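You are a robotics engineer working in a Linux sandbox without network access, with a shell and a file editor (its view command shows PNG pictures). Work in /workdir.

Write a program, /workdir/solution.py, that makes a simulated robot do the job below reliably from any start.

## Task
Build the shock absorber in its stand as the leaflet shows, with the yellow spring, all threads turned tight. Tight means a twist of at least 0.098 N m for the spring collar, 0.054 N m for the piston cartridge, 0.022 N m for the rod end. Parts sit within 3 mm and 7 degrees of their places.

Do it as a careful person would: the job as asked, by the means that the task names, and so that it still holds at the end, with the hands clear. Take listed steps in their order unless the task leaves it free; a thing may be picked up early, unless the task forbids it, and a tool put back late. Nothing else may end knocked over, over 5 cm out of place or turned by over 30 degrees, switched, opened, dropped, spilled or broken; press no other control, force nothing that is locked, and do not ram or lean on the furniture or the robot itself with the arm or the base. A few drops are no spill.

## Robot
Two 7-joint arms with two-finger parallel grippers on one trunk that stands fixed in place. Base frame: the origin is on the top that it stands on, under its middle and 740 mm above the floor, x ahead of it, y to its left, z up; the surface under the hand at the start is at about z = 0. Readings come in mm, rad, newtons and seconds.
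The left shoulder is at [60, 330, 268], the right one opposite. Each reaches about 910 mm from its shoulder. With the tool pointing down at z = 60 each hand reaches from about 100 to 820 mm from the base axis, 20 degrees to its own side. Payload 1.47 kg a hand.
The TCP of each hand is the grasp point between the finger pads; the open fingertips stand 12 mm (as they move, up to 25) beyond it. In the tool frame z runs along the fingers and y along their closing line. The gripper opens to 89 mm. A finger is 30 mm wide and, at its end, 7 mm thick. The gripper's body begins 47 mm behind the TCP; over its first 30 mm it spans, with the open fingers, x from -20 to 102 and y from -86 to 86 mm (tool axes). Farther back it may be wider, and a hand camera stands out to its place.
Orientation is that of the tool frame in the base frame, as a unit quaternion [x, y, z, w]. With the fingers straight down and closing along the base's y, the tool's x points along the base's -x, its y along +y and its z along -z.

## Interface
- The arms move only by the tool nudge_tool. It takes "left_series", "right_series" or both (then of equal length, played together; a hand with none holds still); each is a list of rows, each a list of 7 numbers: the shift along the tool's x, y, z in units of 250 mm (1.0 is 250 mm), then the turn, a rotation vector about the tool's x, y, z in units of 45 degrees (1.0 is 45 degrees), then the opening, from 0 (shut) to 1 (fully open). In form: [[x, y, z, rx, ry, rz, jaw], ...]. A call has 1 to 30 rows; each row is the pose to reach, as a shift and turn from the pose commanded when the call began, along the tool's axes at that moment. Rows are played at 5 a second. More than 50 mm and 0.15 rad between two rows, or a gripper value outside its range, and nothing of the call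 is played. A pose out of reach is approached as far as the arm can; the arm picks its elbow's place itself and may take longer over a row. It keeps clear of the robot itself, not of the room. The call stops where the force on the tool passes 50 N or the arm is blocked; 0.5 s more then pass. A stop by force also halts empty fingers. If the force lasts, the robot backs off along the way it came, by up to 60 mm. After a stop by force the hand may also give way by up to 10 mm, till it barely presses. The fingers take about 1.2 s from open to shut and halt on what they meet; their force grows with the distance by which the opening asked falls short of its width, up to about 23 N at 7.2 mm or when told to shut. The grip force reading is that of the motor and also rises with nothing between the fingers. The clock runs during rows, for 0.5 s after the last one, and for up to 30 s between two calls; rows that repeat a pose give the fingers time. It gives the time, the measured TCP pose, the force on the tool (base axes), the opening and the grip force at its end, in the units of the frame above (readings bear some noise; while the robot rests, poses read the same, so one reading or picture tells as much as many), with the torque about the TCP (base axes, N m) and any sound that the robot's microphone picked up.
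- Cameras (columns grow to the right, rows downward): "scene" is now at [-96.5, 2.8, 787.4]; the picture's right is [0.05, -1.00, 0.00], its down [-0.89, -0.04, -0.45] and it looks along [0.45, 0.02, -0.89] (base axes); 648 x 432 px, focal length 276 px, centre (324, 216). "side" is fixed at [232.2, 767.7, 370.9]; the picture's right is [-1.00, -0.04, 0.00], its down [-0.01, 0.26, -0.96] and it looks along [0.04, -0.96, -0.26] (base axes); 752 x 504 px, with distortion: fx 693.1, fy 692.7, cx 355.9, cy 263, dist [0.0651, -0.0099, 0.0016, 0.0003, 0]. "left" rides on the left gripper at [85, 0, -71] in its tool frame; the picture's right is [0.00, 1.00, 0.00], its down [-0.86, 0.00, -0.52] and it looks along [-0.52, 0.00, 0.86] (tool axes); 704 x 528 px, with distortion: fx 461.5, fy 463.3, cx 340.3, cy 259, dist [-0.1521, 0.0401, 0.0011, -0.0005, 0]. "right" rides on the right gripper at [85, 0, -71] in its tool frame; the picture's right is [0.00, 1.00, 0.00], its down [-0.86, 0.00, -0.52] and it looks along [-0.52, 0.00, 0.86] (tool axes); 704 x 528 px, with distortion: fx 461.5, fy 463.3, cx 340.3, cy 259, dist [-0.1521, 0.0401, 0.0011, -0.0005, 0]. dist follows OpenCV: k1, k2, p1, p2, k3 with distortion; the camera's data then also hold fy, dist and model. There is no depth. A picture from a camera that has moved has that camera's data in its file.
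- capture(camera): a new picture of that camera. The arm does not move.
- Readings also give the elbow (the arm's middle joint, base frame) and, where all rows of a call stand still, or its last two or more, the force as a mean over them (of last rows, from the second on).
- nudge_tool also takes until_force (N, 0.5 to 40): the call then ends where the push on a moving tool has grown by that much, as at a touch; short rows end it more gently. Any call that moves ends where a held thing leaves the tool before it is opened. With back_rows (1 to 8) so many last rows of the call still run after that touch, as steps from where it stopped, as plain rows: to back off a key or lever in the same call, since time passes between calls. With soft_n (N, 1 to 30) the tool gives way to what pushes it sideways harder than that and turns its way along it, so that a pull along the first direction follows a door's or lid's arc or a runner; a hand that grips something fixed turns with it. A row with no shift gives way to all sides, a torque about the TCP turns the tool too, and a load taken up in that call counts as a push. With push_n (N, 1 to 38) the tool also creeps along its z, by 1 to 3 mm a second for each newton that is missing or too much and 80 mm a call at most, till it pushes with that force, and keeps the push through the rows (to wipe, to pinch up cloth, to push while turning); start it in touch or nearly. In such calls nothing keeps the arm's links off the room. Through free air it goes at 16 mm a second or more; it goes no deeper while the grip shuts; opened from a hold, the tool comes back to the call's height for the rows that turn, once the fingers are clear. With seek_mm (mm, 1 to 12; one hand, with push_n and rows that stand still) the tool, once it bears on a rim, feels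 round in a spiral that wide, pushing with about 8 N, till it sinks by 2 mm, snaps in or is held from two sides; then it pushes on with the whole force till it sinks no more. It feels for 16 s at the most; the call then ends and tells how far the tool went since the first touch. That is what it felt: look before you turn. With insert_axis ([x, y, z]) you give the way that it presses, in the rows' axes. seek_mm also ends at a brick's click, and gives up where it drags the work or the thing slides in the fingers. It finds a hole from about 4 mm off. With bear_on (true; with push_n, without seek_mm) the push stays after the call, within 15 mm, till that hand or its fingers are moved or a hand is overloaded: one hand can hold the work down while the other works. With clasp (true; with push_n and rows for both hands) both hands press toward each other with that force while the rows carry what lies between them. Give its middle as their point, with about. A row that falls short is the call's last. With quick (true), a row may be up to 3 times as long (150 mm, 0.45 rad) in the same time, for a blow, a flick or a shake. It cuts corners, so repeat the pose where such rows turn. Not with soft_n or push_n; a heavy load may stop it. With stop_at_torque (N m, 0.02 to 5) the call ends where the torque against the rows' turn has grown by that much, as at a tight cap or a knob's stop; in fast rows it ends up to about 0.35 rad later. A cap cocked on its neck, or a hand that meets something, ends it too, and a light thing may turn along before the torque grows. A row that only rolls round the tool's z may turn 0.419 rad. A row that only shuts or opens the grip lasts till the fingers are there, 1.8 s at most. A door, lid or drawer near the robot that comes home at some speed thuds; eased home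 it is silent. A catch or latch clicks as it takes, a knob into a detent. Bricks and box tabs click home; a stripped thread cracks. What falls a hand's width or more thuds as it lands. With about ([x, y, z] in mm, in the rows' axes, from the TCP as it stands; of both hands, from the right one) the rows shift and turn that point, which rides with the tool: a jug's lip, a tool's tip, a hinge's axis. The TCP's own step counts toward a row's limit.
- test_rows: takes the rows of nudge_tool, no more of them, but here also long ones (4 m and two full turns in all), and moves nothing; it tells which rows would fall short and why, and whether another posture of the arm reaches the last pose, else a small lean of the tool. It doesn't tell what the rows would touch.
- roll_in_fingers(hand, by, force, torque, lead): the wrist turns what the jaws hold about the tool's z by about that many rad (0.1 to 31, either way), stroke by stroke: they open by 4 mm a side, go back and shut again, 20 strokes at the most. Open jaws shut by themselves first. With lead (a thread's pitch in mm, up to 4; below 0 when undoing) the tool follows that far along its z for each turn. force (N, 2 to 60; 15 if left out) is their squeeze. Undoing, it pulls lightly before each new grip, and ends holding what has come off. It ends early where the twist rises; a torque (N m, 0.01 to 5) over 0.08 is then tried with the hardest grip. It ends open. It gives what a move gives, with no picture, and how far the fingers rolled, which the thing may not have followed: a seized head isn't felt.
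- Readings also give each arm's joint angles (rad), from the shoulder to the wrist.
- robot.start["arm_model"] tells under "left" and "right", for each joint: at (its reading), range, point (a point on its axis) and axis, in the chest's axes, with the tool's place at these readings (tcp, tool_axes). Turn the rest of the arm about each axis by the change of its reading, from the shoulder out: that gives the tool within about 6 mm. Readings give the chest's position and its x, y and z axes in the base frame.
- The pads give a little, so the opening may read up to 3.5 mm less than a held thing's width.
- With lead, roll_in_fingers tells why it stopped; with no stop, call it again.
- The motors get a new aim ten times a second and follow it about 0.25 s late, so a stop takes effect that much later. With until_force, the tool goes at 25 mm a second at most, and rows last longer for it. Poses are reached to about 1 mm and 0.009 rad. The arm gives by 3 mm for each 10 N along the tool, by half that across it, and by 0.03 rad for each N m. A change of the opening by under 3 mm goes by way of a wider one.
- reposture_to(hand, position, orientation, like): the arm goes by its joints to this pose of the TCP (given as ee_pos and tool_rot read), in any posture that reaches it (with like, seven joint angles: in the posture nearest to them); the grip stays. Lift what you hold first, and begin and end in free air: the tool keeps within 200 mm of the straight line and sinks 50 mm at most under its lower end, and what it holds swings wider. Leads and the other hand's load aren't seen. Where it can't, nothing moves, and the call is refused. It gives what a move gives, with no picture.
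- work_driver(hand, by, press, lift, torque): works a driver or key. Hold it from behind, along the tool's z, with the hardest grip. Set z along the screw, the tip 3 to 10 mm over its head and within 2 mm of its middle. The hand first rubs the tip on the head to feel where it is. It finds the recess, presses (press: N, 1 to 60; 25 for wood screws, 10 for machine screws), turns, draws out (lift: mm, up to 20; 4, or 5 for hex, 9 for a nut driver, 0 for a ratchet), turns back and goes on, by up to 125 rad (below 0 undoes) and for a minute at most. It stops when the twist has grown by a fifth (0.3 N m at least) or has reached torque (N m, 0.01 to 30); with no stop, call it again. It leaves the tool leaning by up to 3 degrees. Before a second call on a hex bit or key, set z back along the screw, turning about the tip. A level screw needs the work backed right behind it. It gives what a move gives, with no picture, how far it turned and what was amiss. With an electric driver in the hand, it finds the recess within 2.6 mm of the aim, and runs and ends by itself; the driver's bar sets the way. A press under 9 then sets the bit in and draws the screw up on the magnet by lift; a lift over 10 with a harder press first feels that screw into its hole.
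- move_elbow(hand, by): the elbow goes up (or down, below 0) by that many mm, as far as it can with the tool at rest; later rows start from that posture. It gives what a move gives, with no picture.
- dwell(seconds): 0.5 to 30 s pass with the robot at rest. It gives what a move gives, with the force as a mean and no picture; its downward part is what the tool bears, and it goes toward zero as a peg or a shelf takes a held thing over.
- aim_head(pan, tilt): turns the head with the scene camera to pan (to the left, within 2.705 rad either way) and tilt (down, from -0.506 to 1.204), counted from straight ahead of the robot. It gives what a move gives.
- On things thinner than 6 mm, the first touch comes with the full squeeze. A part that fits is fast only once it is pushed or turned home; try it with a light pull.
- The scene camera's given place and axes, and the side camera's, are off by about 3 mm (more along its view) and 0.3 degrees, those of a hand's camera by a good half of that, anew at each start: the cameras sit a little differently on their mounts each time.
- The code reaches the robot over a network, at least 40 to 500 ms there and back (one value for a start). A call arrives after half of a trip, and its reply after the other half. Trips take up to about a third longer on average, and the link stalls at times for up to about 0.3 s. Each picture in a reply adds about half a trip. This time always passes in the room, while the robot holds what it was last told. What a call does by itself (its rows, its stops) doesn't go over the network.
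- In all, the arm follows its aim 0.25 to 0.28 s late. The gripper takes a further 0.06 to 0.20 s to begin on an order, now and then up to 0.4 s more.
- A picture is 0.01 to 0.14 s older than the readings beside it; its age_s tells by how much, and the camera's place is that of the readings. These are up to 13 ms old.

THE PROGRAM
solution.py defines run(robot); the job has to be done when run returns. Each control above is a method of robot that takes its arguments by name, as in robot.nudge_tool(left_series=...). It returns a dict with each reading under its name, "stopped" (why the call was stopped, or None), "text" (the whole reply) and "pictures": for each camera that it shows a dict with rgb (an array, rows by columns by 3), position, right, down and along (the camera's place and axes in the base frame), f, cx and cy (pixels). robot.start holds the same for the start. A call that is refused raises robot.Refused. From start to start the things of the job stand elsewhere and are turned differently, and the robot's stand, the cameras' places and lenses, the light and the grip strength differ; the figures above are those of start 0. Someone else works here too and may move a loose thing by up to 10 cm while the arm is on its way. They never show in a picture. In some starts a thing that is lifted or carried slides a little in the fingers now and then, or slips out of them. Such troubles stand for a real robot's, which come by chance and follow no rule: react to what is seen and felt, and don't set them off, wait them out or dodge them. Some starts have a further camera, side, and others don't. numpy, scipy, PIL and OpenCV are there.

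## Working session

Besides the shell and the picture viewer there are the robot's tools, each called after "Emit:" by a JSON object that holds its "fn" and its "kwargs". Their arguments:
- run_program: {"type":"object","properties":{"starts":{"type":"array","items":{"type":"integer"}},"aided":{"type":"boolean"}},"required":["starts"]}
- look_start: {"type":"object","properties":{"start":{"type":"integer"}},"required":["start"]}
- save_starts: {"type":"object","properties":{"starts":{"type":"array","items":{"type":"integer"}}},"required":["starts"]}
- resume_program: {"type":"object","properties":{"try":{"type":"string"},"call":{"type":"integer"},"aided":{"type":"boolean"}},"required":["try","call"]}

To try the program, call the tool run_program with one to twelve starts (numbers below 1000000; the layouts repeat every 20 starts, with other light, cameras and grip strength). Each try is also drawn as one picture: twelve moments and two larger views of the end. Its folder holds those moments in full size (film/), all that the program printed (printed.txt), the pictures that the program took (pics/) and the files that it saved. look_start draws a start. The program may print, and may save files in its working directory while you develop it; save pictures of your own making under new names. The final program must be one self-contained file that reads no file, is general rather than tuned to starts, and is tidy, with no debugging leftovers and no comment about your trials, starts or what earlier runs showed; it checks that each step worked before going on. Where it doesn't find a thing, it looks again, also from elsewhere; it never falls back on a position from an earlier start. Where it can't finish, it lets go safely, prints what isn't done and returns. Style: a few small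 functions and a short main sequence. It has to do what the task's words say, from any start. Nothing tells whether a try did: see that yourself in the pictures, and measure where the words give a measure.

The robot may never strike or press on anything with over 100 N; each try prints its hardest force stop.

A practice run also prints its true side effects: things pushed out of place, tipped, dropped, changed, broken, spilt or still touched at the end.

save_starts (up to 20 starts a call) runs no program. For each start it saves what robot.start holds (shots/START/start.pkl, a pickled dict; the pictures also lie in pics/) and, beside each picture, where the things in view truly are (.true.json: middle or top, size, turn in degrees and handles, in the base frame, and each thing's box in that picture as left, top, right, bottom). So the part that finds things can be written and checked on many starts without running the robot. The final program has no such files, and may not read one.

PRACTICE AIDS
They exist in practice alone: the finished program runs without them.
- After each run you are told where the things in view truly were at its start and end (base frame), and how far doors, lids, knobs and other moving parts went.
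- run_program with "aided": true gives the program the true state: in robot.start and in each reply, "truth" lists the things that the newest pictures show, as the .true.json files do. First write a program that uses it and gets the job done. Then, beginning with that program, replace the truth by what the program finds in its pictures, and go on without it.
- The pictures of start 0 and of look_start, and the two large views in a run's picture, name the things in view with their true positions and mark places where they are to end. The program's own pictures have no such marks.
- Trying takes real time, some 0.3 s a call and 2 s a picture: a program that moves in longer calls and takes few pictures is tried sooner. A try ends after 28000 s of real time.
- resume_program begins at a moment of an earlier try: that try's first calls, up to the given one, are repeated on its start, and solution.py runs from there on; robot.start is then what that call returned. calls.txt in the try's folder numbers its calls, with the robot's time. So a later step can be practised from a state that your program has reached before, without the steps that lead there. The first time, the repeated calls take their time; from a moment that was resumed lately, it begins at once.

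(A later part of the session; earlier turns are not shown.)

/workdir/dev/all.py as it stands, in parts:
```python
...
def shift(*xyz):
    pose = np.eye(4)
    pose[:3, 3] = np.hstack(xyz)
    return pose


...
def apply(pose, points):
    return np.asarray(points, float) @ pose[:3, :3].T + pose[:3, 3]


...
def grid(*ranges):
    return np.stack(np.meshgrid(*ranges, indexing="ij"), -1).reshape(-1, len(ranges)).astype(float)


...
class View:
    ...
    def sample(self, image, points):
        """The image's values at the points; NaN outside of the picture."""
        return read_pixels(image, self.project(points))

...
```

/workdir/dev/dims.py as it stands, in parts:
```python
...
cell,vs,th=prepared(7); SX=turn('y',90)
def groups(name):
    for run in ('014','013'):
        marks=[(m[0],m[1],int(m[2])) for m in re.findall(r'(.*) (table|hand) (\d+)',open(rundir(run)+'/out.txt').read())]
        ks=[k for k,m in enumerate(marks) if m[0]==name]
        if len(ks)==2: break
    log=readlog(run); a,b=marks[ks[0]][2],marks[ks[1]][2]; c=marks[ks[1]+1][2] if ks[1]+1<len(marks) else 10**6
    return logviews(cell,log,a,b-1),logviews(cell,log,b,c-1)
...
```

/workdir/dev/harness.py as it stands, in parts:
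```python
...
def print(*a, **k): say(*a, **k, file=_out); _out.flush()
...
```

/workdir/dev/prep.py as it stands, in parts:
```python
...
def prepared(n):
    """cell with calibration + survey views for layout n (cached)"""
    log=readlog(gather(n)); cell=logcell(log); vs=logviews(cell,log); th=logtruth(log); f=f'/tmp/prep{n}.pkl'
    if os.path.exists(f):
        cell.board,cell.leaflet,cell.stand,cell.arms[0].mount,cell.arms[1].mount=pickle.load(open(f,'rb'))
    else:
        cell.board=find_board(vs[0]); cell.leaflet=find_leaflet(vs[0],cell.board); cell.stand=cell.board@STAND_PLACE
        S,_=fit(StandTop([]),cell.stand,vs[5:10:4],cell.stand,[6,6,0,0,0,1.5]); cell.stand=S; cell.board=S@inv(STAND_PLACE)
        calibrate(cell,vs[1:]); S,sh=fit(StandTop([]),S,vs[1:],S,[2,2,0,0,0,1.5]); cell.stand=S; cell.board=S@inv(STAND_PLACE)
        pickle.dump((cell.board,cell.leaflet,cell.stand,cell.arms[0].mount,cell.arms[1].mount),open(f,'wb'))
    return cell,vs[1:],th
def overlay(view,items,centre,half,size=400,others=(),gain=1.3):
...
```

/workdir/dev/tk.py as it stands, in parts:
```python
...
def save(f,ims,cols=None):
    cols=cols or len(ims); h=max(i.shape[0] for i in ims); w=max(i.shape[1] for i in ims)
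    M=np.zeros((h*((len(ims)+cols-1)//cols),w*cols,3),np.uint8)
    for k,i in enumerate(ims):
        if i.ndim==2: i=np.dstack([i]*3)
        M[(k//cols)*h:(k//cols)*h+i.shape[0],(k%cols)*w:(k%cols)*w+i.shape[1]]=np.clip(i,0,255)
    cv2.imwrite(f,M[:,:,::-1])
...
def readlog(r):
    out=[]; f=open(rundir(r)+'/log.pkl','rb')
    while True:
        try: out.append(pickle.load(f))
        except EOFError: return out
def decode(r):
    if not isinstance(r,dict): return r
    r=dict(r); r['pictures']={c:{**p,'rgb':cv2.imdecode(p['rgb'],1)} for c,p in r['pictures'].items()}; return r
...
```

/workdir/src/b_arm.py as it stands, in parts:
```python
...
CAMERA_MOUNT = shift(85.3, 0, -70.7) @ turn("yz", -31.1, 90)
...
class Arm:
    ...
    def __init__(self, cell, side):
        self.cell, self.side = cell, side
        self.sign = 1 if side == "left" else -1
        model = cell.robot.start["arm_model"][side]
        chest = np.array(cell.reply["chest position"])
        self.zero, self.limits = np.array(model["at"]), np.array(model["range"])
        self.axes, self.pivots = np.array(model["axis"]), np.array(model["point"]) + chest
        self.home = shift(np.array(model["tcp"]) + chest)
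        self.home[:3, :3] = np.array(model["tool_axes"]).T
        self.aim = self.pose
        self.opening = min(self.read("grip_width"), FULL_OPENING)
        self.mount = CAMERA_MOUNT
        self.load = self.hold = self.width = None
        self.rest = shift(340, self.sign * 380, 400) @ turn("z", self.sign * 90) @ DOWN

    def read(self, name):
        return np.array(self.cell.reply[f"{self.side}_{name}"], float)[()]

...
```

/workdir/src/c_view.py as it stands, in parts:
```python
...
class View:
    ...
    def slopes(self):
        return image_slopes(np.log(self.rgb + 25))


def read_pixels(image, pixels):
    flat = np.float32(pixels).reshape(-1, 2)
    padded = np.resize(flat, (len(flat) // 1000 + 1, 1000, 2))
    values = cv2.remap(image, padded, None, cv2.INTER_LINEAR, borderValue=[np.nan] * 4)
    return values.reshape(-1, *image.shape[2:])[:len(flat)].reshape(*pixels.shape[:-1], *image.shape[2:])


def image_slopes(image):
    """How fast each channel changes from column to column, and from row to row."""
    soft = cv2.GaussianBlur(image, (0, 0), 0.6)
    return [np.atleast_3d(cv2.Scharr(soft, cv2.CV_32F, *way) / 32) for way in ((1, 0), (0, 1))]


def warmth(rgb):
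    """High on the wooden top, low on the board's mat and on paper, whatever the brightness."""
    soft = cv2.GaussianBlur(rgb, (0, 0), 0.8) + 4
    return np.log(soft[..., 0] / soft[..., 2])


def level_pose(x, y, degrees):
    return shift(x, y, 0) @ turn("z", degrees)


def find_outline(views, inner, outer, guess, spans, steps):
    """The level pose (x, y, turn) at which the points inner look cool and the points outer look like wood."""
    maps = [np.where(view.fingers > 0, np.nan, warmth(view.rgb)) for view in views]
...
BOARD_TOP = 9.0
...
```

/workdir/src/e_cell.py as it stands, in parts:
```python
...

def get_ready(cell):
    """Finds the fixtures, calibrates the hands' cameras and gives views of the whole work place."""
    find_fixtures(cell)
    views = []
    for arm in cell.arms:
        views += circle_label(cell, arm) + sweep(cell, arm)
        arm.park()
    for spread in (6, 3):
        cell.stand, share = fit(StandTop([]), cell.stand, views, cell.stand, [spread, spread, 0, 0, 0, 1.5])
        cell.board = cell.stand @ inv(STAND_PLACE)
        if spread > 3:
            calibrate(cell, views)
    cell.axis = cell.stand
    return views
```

```bash
cd /workdir; cat runs/019*/out.txt | cut -c1-330
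```

```text
===== piston cartridge 0
[2] rolled right t 516.5 [238.9, 15.4, 108.5] F [0.3, 0.0, -0.6] T [-0.04, 0.0, -0.02] w 30.7 0.0 the twist at the wrist rose to the torque asked for
['fingers rolled: 18.692', 'strokes: 8', 'stopped: the twist at the wrist rose to the torque asked for']
[('piston cartridge', -74.0, [238.0, 11.0, 106.0], 4, [72.0, 141.0]), ('shock body', -95.0, [239.0, 14.0, 51.0], 4, [12.0, 90.0])]
[('piston cartridge', -74.0, [238.0, 11.0, 106.0], 4, [72.0, 141.0]), ('shock body', -95.0, [239.0, 14.0, 51.0], 4, [12.0, 90.0])]
[10] done right t 532.9 [339.8, -379.7, 399.9] F [0.2, 0.1, 0.1] T [0.0, 0.03, -0.01] w 88.9 0.0 
===== bump stop 10
[24] picked left t 556.8 [346.0, 128.2, 115.4] F [0.6, 0.2, 0.3] T [0.0, -0.04, 0.01] w 14.1 25.3 
hold bump stop 0.486305327936262 [-0.67 -0.   -0.36] [ 0.07  1.73 -0.  ]
axis 0.7157964815067017 [ 0.36  0.06 20.18] [ -0.82  -7.47 138.44]
[38] above left t 582.0 [237.3, 7.1, 167.1] F [-0.4, 0.0, 0.3] T [-0.01, -0.05, -0.02] w 14.1 24.2 
[39] entered left t 584.5 [237.6, 7.8, 159.6] F [-0.2, -0.3, 0.6] T [0.01, -0.01, 0.0] w 14.1 25.2 
True [  0.19   0.37 132.56]
[40] upright left t 586.4 [238.0, 16.2, 159.2] F [0.0, -0.4, 0.3] T [-0.03, 0.01, 0.0] w 14.1 25.1 
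[41] low left t 589.7 [238.1, 16.3, 130.7] F [-0.4, 0.4, -0.3] T [0.02, 0.01, -0.01] w 14.1 24.6 
[ -0.28   0.06 103.59]
[42] seat left t 591.6 [237.9, 16.5, 128.0] F [-0.6, 0.1, 0.9] T [0.02, 0.02, 0.02] w 14.1 24.9 stopped in row 6 (left hand): the force on the tool changed by as much as was asked; the c
[ -0.48   0.26 100.89]
[('bump stop', -105.0, [238.0, 16.0, 106.0], 2, [101.0, 112.0]), ('shock body', -95.0, [239.0, 16.0, 51.0], 0, [13.0, 89.0])]
[('bump stop', -105.0, [239.0, 17.0, 106.0], 0, [101.0, 111.0]), ('shock body', -95.0, [239.0, 17.0, 51.0], 0, [13.0, 89.0])]
[51] done left t 609.2 [339.8, 379.7, 399.8] F [-0.2, -0.4, 0.4] T [0.0, 0.0, 0.03] w 88.6 0.1 
===== yellow spring 51
[58] picked right t 629.7 [106.0, -58.8, 157.3] F [-0.8, -0.5, -0.3] T [0.0, -0.01, 0.01] w 25.5 25.5 
hold yellow spring 0.4487481192106226 [-0.85  0.05  3.18] [ 0.37 -1.95  0.  ]
axis 0.6263260225727563 [ 0.44  0.36 20.57] [  0.28   1.34 139.06]
[78] above right t 666.0 [239.4, 18.3, 222.9] F [0.0, -0.2, 0.1] T [0.02, -0.03, 0.01] w 25.5 25.1 
[79] entered right t 668.5 [238.4, 18.0, 215.1] F [0.1, 0.1, 0.2] T [0.04, 0.03, 0.0] w 25.5 25.1 
True [ -0.07   0.41 132.43]
[80] upright right t 669.8 [238.4, 16.2, 215.3] F [-0.1, 0.6, -0.7] T [0.0, -0.01, -0.01] w 25.5 24.5 
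[81] low right t 673.4 [239.1, 16.1, 180.0] F [1.3, -0.6, 0.3] T [-0.01, -0.03, -0.02] w 25.5 25.3 stopped in row 15 (right hand): the force on the tool changed by as much as was asked; the
[ 1.36  0.19 97.9 ]
[82] seat right t 674.7 [239.6, 15.4, 180.4] F [0.8, -0.3, 1.0] T [0.01, 0.01, -0.01] w 25.5 25.3 stopped in row 3 (right hand): the force on the tool changed by as much as was asked; the 
[ 1.21 -0.6  98.29]
[('yellow spring', -120.0, [237.0, 15.0, 140.0], 2, [101.0, 180.0]), ('shock body', -94.0, [238.0, 14.0, 51.0], 4, [12.0, 90.0])]
[('yellow spring', -120.0, [234.0, 17.0, 138.0], 7, [97.0, 178.0]), ('shock body', -94.0, [239.0, 14.0, 51.0], 4, [12.0, 90.0])]
[91] done right t 692.0 [339.7, -380.4, 400.3] F [0.2, 0.2, -0.2] T [-0.03, 0.01, 0.01] w 88.3 0.0 
===== spring cup 91
[99] picked right t 716.8 [132.7, 17.6, 106.9] F [0.8, 0.4, -0.5] T [-0.02, 0.0, 0.0] w 26.5 24.7 
hold spring cup 0.44386376059086446 [0.31 0.   0.31] [-0.02  0.21  0.  ]
axis 0.35691426884698796 [ 0.4   0.2  20.53] [ -5.9   -9.37 177.11]
[115] above right t 743.1 [221.7, 2.3, 206.0] F [-0.7, 0.2, -0.8] T [-0.04, -0.03, -0.01] w 26.5 24.8 
[116] entered right t 745.6 [222.2, 3.1, 198.0] F [-0.1, -1.1, 0.1] T [-0.01, -0.01, 0.0] w 26.5 24.7 
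True [  0.08   0.48 171.5 ]
[117] upright right t 748.0 [228.7, 13.6, 197.9] F [-0.2, 0.4, 0.4] T [0.0, 0.0, 0.04] w 26.5 25.4 
[118] low right t 751.3 [228.2, 13.6, 170.4] F [1.3, -0.2, 0.0] T [0.0, 0.03, 0.0] w 26.5 25.2 
[ -0.51   0.28 143.46]
[119] seat right t 753.6 [229.2, 13.7, 167.0] F [-0.9, 0.7, 1.3] T [0.01, -0.03, 0.0] w 26.5 24.9 stopped in row 8 (right hand): the force on the tool changed by as much as was asked; the 
[  0.5    0.38 140.06]
[('spring cup', 0.0, [240.0, 16.0, 145.0], 0, [140.0, 151.0]), ('shock body', -94.0, [239.0, 14.0, 51.0], 4, [12.0, 90.0])]
[('spring cup', -95.0, [293.0, -36.0, 15.0], 0, [9.0, 20.0]), ('shock body', -94.0, [239.0, 14.0, 51.0], 4, [12.0, 90.0])]
[128] done right t 771.0 [340.3, -379.8, 400.2] F [0.0, -0.3, -0.1] T [-0.03, 0.01, 0.01] w 88.8 0.0 
===== rod end 128
[137] picked left t 789.1 [334.3, 179.2, 128.4] F [-0.5, -0.5, -0.6] T [0.01, 0.02, 0.0] w 7.3 24.7 
hold rod end 0.6835080613508666 [ 0.29  0.01 -0.07] [-0.25  0.34 -0.11]
axis 0.29709144374473256 [ 0.31  0.54 20.56] [ -1.69 -12.63 177.  ]
[157] above left t 820.2 [237.7, 0.5, 218.8] F [-0.1, -0.4, 0.1] T [-0.02, 0.01, 0.01] w 7.2 24.8 
[158] entered left t 822.7 [236.7, 2.0, 210.9] F [0.3, 0.5, 1.1] T [-0.02, 0.03, 0.04] w 7.2 25.1 
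True [  0.05   1.41 172.07]
[159] upright left t 825.2 [239.3, 15.8, 210.3] F [-0.7, 0.1, -0.1] T [-0.02, 0.01, -0.01] w 7.2 25.2 
[160] low left t 826.5 [239.6, 15.7, 207.6] F [0.1, -0.6, -0.2] T [-0.03, 0.02, 0.02] w 7.2 25.1 
[  0.59  -0.38 168.76]
[161] seat left t 829.4 [239.9, 16.0, 200.6] F [1.1, -0.1, -0.1] T [0.0, -0.01, 0.01] w 7.2 25.3 
[  0.89  -0.08 161.76]
[('rod end', 165.0, [240.0, 16.0, 175.0], 1, [162.0, 188.0]), ('shock body', -94.0, [239.0, 14.0, 51.0], 4, [12.0, 90.0])]
[163] rolled left t 846.4 [239.7, 16.1, 197.5] F [-0.1, -0.1, -0.1] T [-0.02, 0.01, 0.02] w 0.1 20.5 the grip shut on nothing
['fingers rolled: 0.524', 'strokes: 1', 'stopped: the grip shut on nothing']
[('rod end', 126.0, [242.0, 14.0, 138.0], 11, [124.0, 152.0]), ('shock body', -94.0, [239.0, 14.0, 51.0], 4, [12.0, 90.0])]
[('rod end', 126.0, [242.0, 14.0, 138.0], 11, [124.0, 152.0]), ('shock body', -94.0, [239.0, 14.0, 51.0], 4, [12.0, 90.0])]
[171] done left t 863.5 [340.0, 380.2, 399.8] F [-0.3, 0.1, -0.9] T [-0.02, 0.0, 0.0] w 88.7 0.0 
```

```bash
cd /workdir
python - <<'E'
import sys; sys.path.insert(0,'/workdir/dev')
from tk import *
import os
fs=sorted(glob.glob('/workdir/runs/019_start7/pics/*.png')); print([os.path.basename(f) for f in fs])
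log=readlog('019')
ims=[decode(r)['pictures'][kw['camera']]['rgb'][::-1,::-1] for k,(n,kw,r) in enumerate(log) if n=='capture' and 58<k<92]
print(len(ims))
save('/workdir/dev/m.png',[i*1.3 for i in ims[:3]+ims[-1:]],2)
E
```

```text
['243_right.png', '249_left.png', '272_right.png', '277_right.png', '278_left.png', '285_left.png', '293_right.png', '309_left.png', '313_left.png', '314_right.png', '328_right.png', '335_left.png', '352_left.png', '356_left.png', '357_right.png', '367_right.png', '374_left.png', '392_right.png', '396_right.png', '397_left.png', '411_left.png', '413_left.png', '419_right.png']
5
```

View /workdir/dev/m.png

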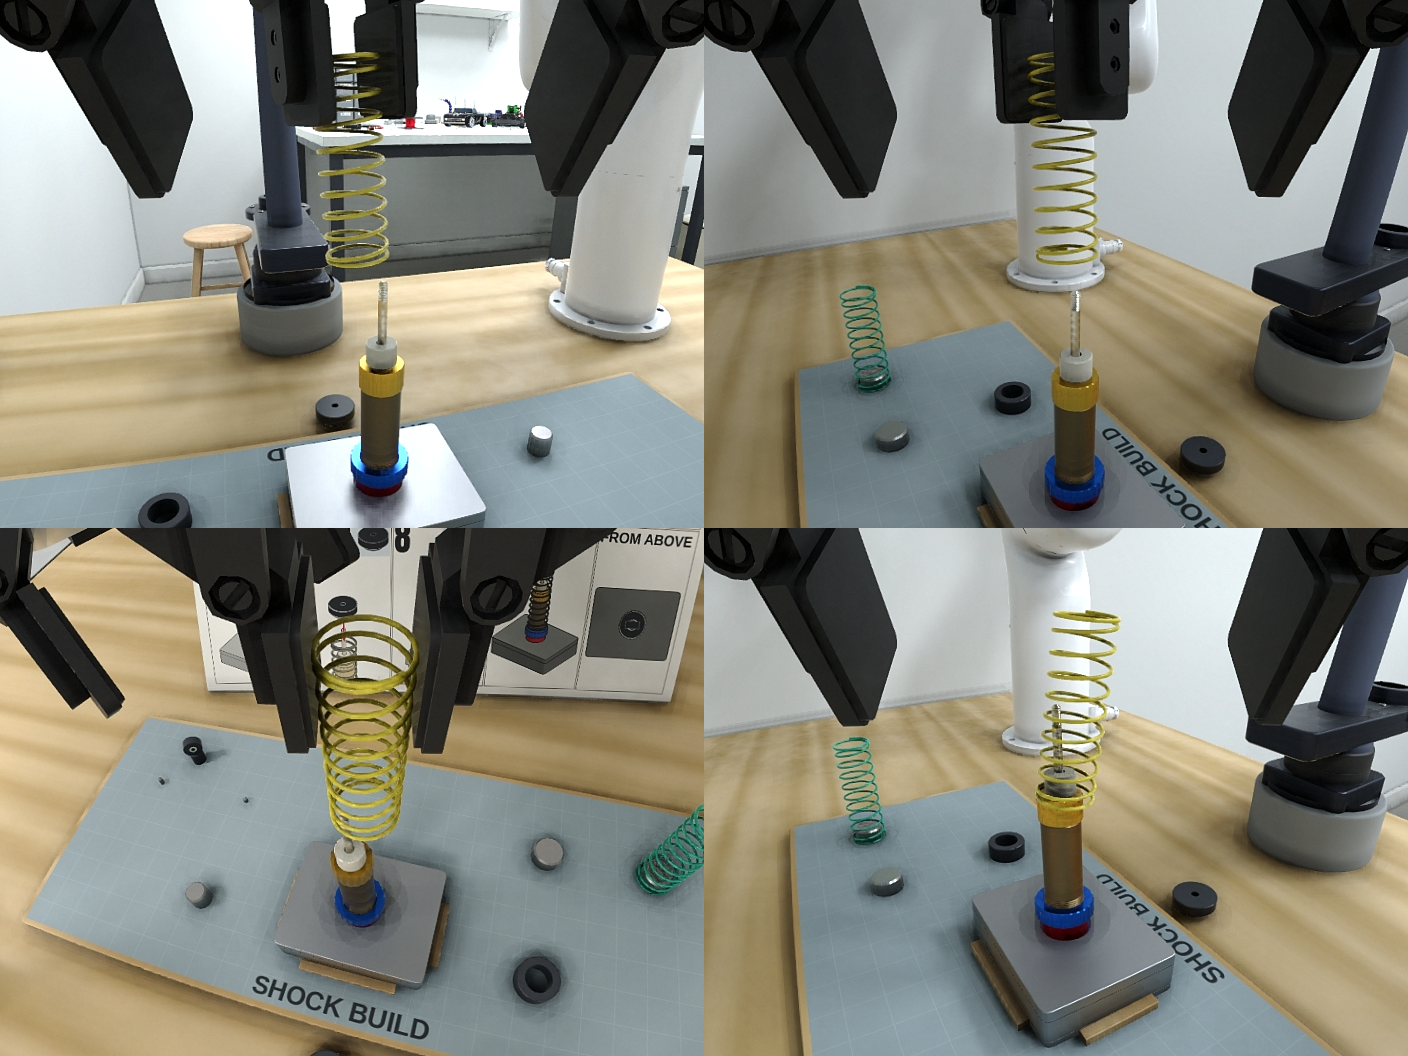

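```bash
cd /workdir; sed -n 1,40p dev/dims.py | cut -c1-220
```

```text
from prep import *
import re
cell,vs,th=prepared(7); SX=turn('y',90)
def groups(name):
    for run in ('014','013'):
        marks=[(m[0],m[1],int(m[2])) for m in re.findall(r'(.*) (table|hand) (\d+)',open(rundir(run)+'/out.txt').read())]
        ks=[k for k,m in enumerate(marks) if m[0]==name]
        if len(ks)==2: break
    log=readlog(run); a,b=marks[ks[0]][2],marks[ks[1]][2]; c=marks[ks[1]+1][2] if ks[1]+1<len(marks) else 10**6
    return logviews(cell,log,a,b-1),logviews(cell,log,b,c-1)
# params, builder ; first params free
D={'shock body':([6,3.5,6,12,13.8,24.3,.4,9.3,75.6,7.8,.2],lambda p:[Piece(p[0],-p[1],p[1],0,0,shift(0,0,p[2])@SX),Piece(p[3],p[4],p[5],0,p[6]),Piece(p[7],p[5],p[8],p[9],p[10])],0),
'spring collar':([14.2,.3,7.7,9.9,.3],lambda p:[Piece(*p)],26),
'piston cartridge':([7.5,.2,3.5,.2,1.75,7.4,11.5,.3,10,16.2,28.3,.3,66.8],lambda p:[Piece(p[0],p[1],p[2],0,p[3]),Piece(p[4],p[2],p[6]),Piece(p[5],p[6],p[9],0,p[7]),Piece(p[8],p[9],p[10],0,p[11]),Piece(p[4],p[10],p[12])],
'bump stop':([7,.2,9.8,2.3,.2],lambda p:[Piece(*p)],28),
'spring cup':([11,.2,.3,14,4.2,10.8,2.4,.3],lambda p:[Piece(p[0],p[1],p[4],p[6],p[2]),Piece(p[3],p[4],p[5],p[6],p[7])],29),
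'rod end':([5.2,.2,12,2,.2,7.4,3.5,3.2,.2,18.5],lambda p:[Piece(p[0],p[1],p[2],p[3],p[4]),Piece(p[5],-p[6],p[6],p[7],p[8],shift(0,0,p[9])@SX)],40)}
def nearest(view,pix,ahead,R=7):
    across=ahead[:,::-1]*[-1,1]; t=np.arange(-4*R,4*R+1)/8
    spots=pix[:,None]+t[:,None]*across[:,None]+np.array([-1.2,0,1.2])[:,None,None,None]*ahead[:,None]
    dx,dy=[np.nan_to_num(read_pixels(s,spots)).mean(0) for s in view.slopes]
    st=np.sqrt(((dx*across[:,0,None,None]+dy*across[:,1,None,None])**2).mean(-1)); st=gaussian_filter1d(st,3,axis=1)
    pk=(st>np.roll(st,1,1))&(st>=np.roll(st,-1,1)); pk[:,[0,-1]]=False
    sc=pk*st**2/(st**2+.04**2)*np.exp(-t**2/2/2.5**2); k=sc.argmax(1)
    return across,t[k],sc.max(1)
ims=[]
for name in sys.argv[1:]:
    p,build,dz=D[name]; p0=p=np.array(p,float); tv,hv=groups(name); part=[q for q in cell.parts if q.name==name][0]; t=th[name]
    P1=shift(t['centre'])@turn('zx',t['yaw']+90,t['tilt'])@shift(0,0,-part.length/2); P1[2,3]=t['foot_top_z'][t['tilt']>0]
    Tg=shift(P1[:3,3]+[0,0,dz])@turn('z',{'shock body':90,'rod end':34}.get(name,0))@DOWN; P2=hv[0].tool@inv(Tg)@P1; spin=3*(name in('shock body','rod end'))
    P1,_=fit(Shape(build(p)),P1,tv,P1,[1,1,0,0,0,spin]); P2,_=fit(Shape(build(p)),P2,hv,P2,[1,1,1,1,1,spin]); Ps=[P1,P2]
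    cnt={}
    c0,l0=circle,line
    for it in range(6):
        # freeze point counts
        seq=[]
        def rec_c(r,z): o=c0(r,z); seq.append(len(o[0])); return o
        def rec_l(a,b): o=l0(a,b); seq.append(len(o[0])); return o
        import tk; tk.circle,tk.line=rec_c,rec_l; Shape(build(p)).contour(np.array([100.,0,0]))
        def cont(q,eye):
```

```bash
cd /workdir; cat > /tmp/t3.py <<'E'
import sys; sys.path.insert(0,'/workdir/dev'); sys.argv=sys.argv[:1]
from dims import *
tv,hv=groups('yellow spring'); t=th['yellow spring']
P=shift(106,-60,0)
# unroll the cylinder surface r=12.3 from each view (front half only)
ims=[]
for v in tv:
    A=np.radians(np.arange(0,360,1.0)); Z=np.arange(82,-4,-0.125)
    pts=np.stack(np.broadcast_arrays(12.3*np.cos(A)[None],12.3*np.sin(A)[None],Z[:,None]),-1)+P[:3,3]
    ims.append(np.nan_to_num(v.sample(v.rgb,pts)))
y=[np.log((i[...,1]+4)/(i[...,2]+4))-np.log((i[...,0]+4)/(i[...,1]+4)) for i in ims]
m=np.min(y,0)
save('/workdir/dev/m.png',[i*1.4 for i in ims[:2]]+[np.clip(np.mean(y,0)*600,0,255),np.clip(m*600,0,255)],4)
E
python /tmp/t3.py
```

```text
Traceback (most recent call last):
  File "/tmp/t3.py", line 2, in <module>
    from dims import *
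  File "/workdir/dev/dims.py", line 59, in <module>
    save('m.png',ims,8 if len(ims)>8 else 4)
    ~~~~^^^^^^^^^^^^^^^^^^^^^^^^^^^^^^^^^^^^
  File "/workdir/dev/tk.py", line 12, in save
    cols=cols or len(ims); h=max(i.shape[0] for i in ims); w=max(i.shape[1] for i in ims)
                             ~~~^^^^^^^^^^^^^^^^^^^^^^^^^
ValueError: max() iterable argument is empty
```

View /workdir/dev/m.png

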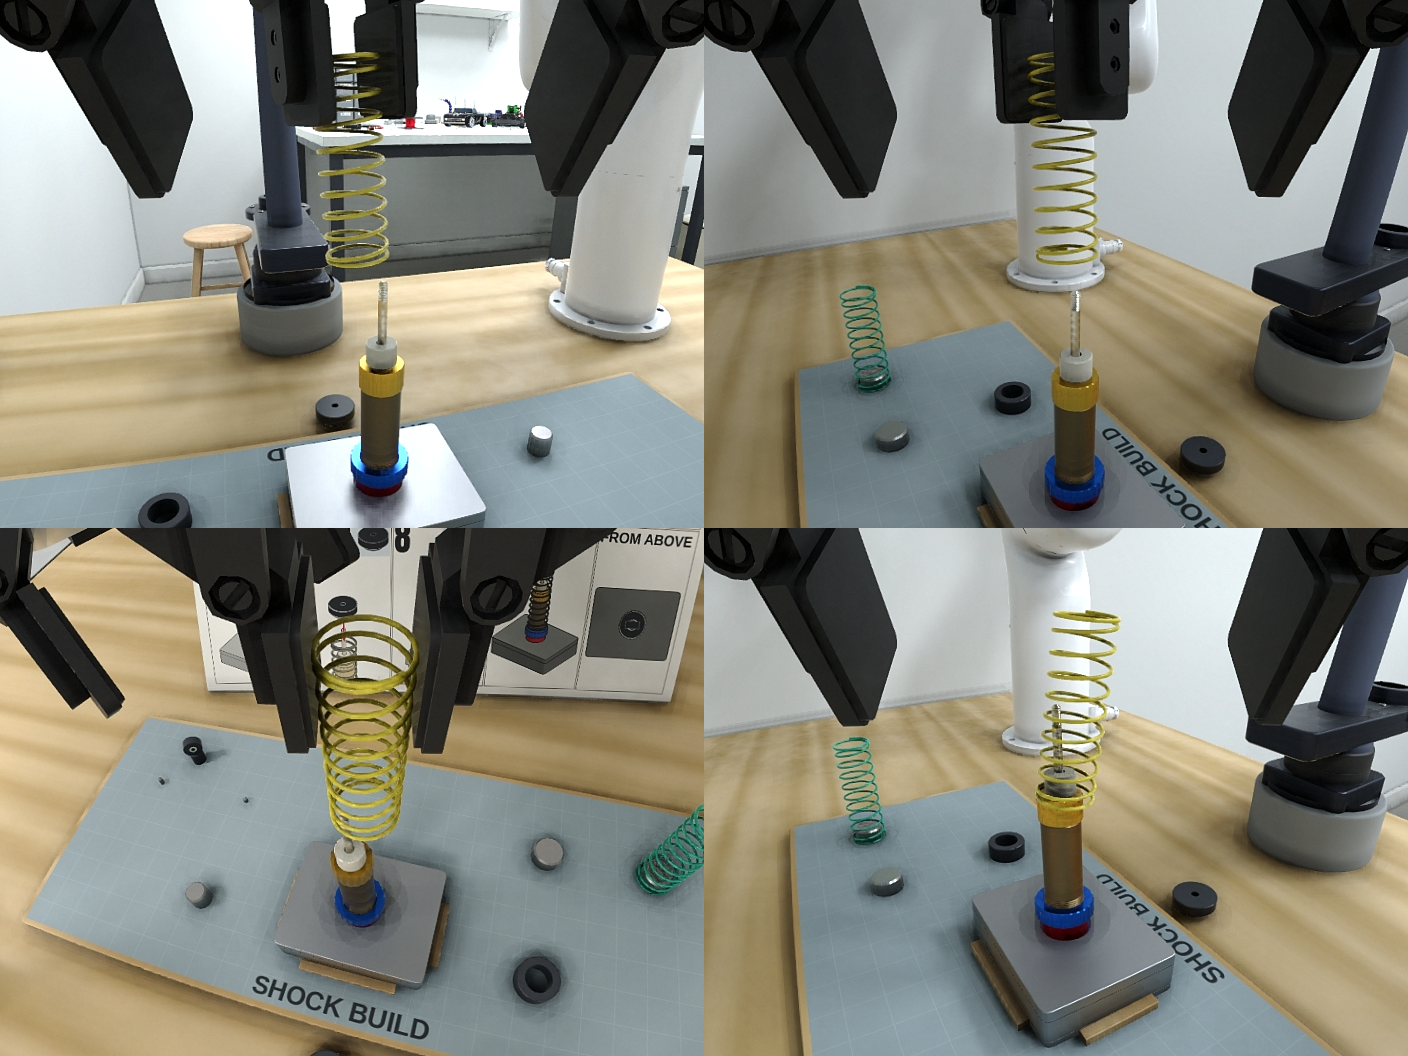

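```bash
cd /workdir; sed -n 1,10p dev/dims.py > dev/groups.py; sed -i 's/from dims import/from groups import/' /tmp/t3.py; python /tmp/t3.py && echo done
```

```text
done
```

View /workdir/dev/m.png

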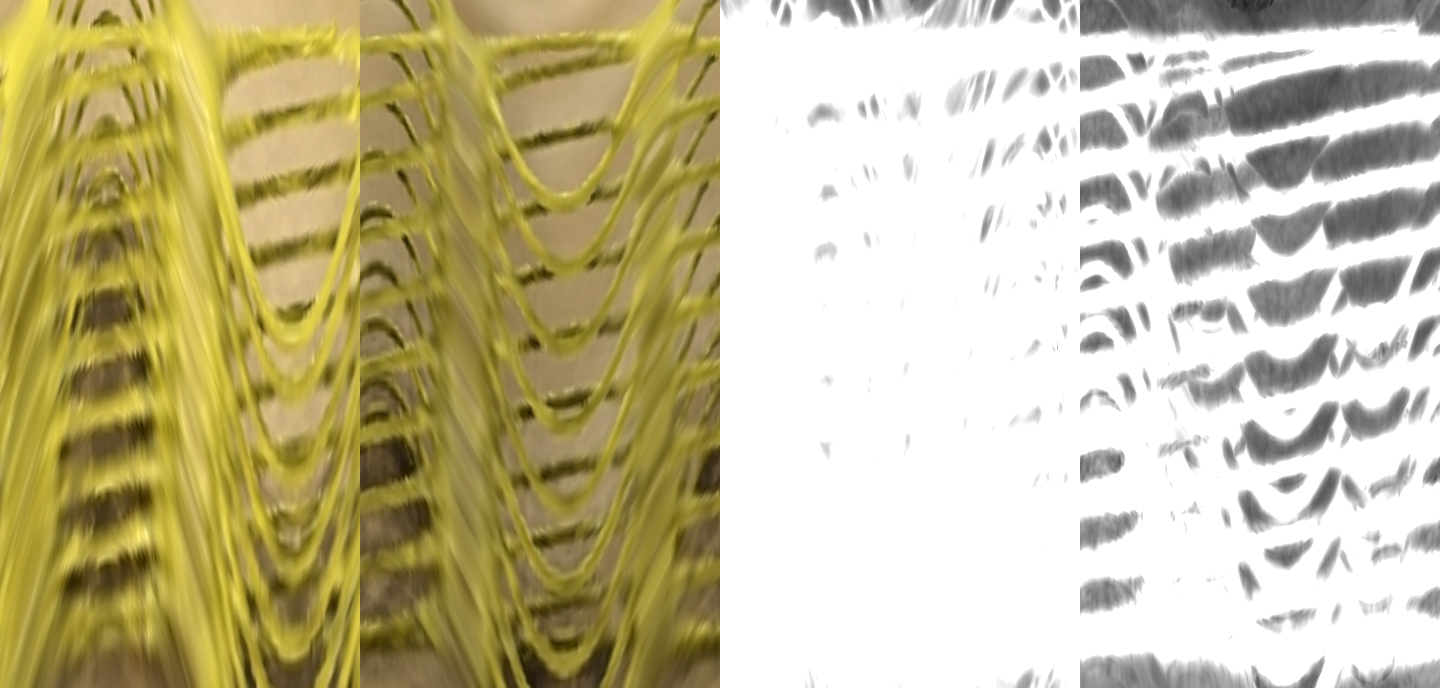

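```bash
cd /workdir; python - <<'E'
p='/workdir/src/c_view.py'; s=open(p).read()
s=s.replace('''        return image_slopes(np.log(self.rgb + 25))

''','''        return image_slopes(np.log(self.rgb + 25))

    @cached_property
    def colours(self):
        """For each colour of the parts, how well each pixel shows it, judged against the colour of the board's mat."""
        red, green, blue = cv2.split(np.log((cv2.GaussianBlur(self.rgb, (0, 0), 0.7) + 6) / np.float32(self.arm.mat + 6)))
        ruddy, sunny = red - green, green - blue
        plain = ramp(np.abs(ruddy), 0.3, 0.2) * ramp(sunny, -0.25, -0.15)
        wire = np.uint8((sunny - 1.3 * ruddy > 0.22) & (ruddy > 0) & (green > -1.6))
        return {"red": ramp(ruddy - sunny, 0.4, 0.8),
                "blue": ramp(ruddy, -0.2, -0.4) * ramp(sunny, -0.15, -0.3),
                "gold": ramp(sunny, 0.5, 0.7) * ramp(ruddy, 0.15, 0.25) * ramp(ruddy, 0.7, 0.5),
                "pale": ramp(ruddy + sunny, 0.05, 0.12) * ramp(sunny, 0.24, 0.17) * ramp(green, -1.0, -0.7) * plain,
                "dark": ramp(green, -0.45, -0.75) * ramp(sunny, 0.26, 0.16) * plain,
                "yellow": filled(wire, 30)}


def ramp(values, zero, one):
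    return np.clip((values - zero) / (one - zero), 0, 1)


def filled(mask, radius):
    """The mask with the gaps closed into which no disc of that radius fits."""
    free = cv2.distanceTransform(np.pad(1 - mask, radius + 2, constant_values=1), cv2.DIST_L2, cv2.DIST_MASK_PRECISE) > radius
    depth = cv2.distanceTransform(np.uint8(~free), cv2.DIST_L2, cv2.DIST_MASK_PRECISE)
    return np.clip(depth - radius + 0.5, 0, 1)[radius + 2:-radius - 2, radius + 2:-radius - 2]

''')
open(p,'w').write(s)
p='/workdir/src/b_arm.py'; s=open(p).read()
s=s.replace("self.mount = CAMERA_MOUNT\n","self.mount, self.mat = CAMERA_MOUNT, None\n")
open(p,'w').write(s)
p='/workdir/src/e_cell.py'; s=open(p).read()
s=s.replace("""    cell.axis = cell.stand
    return views""","""    cell.axis = cell.stand
    for arm in cell.arms:
        arm.mat = mat_colour(cell, [view for view in views if view.arm is arm])
    return views""")
s=s.replace('''def get_ready(cell):''','''def mat_colour(cell, views):
    spots = apply(cell.board, grid(np.linspace(-70, 80, 12), np.r_[-220:-70:15, 80:230:15], [BOARD_TOP]))
    return np.nanmedian(np.vstack([view.sample(view.rgb, spots)[view.sample(view.fingers, spots) == 0] for view in views]), axis=0)


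def get_ready(cell):''')
open(p,'w').write(s)
p='/workdir/dev/prep.py'; s=open(p).read()
s=s.replace("    return cell,vs[1:],th","    cell.axis=cell.stand\n    for a in cell.arms: a.mat=mat_colour(cell,[v for v in vs[1:] if v.arm is a])\n    return cell,vs[1:],th")
s+='''
PAL=dict(red=(255,0,0),blue=(0,80,255),gold=(255,140,0),pale=(255,255,255),dark=(200,0,200),yellow=(0,200,0))
def classes(v):
    im=v.rgb.mean(-1,keepdims=True)*np.ones(3)*0.45
    for k in ('yellow','red','blue','gold','pale','dark'):
        m=v.colours[k][...,None]*(0.6 if k=='yellow' else 1); im=im*(1-m)+m*np.array(PAL[k])
    im[v.fingers>0]*=0.5
    return im[::-1,::-1]
'''
open(p,'w').write(s)
E
cat > /tmp/t3.py <<'E'
import sys; sys.path.insert(0,'/workdir/dev')
from prep import *
ims=[]
for n,k in ((9,4),(10,13),(3,7)):
    cell,vs,th=prepared(n); v=vs[k]; t=time.time(); v.colours; print(time.time()-t,[a.mat for a in cell.arms]); ims+=[v.rgb[::-1,::-1]*1.2,classes(v)]
save('/workdir/dev/m.png',ims,2)
E
python /tmp/t3.py
```

```text
0.03147721290588379 [array([102.62, 109.77, 111.88], dtype=float32), array([ 98.17, 108.43, 110.84], dtype=float32)]
0.026360273361206055 [array([94.  , 96.81, 94.96], dtype=float32), array([88.35, 97.81, 99.41], dtype=float32)]
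0.023758411407470703 [array([ 90.17, 104.88, 105.53], dtype=float32), array([87.8 , 96.7 , 94.36], dtype=float32)]
```

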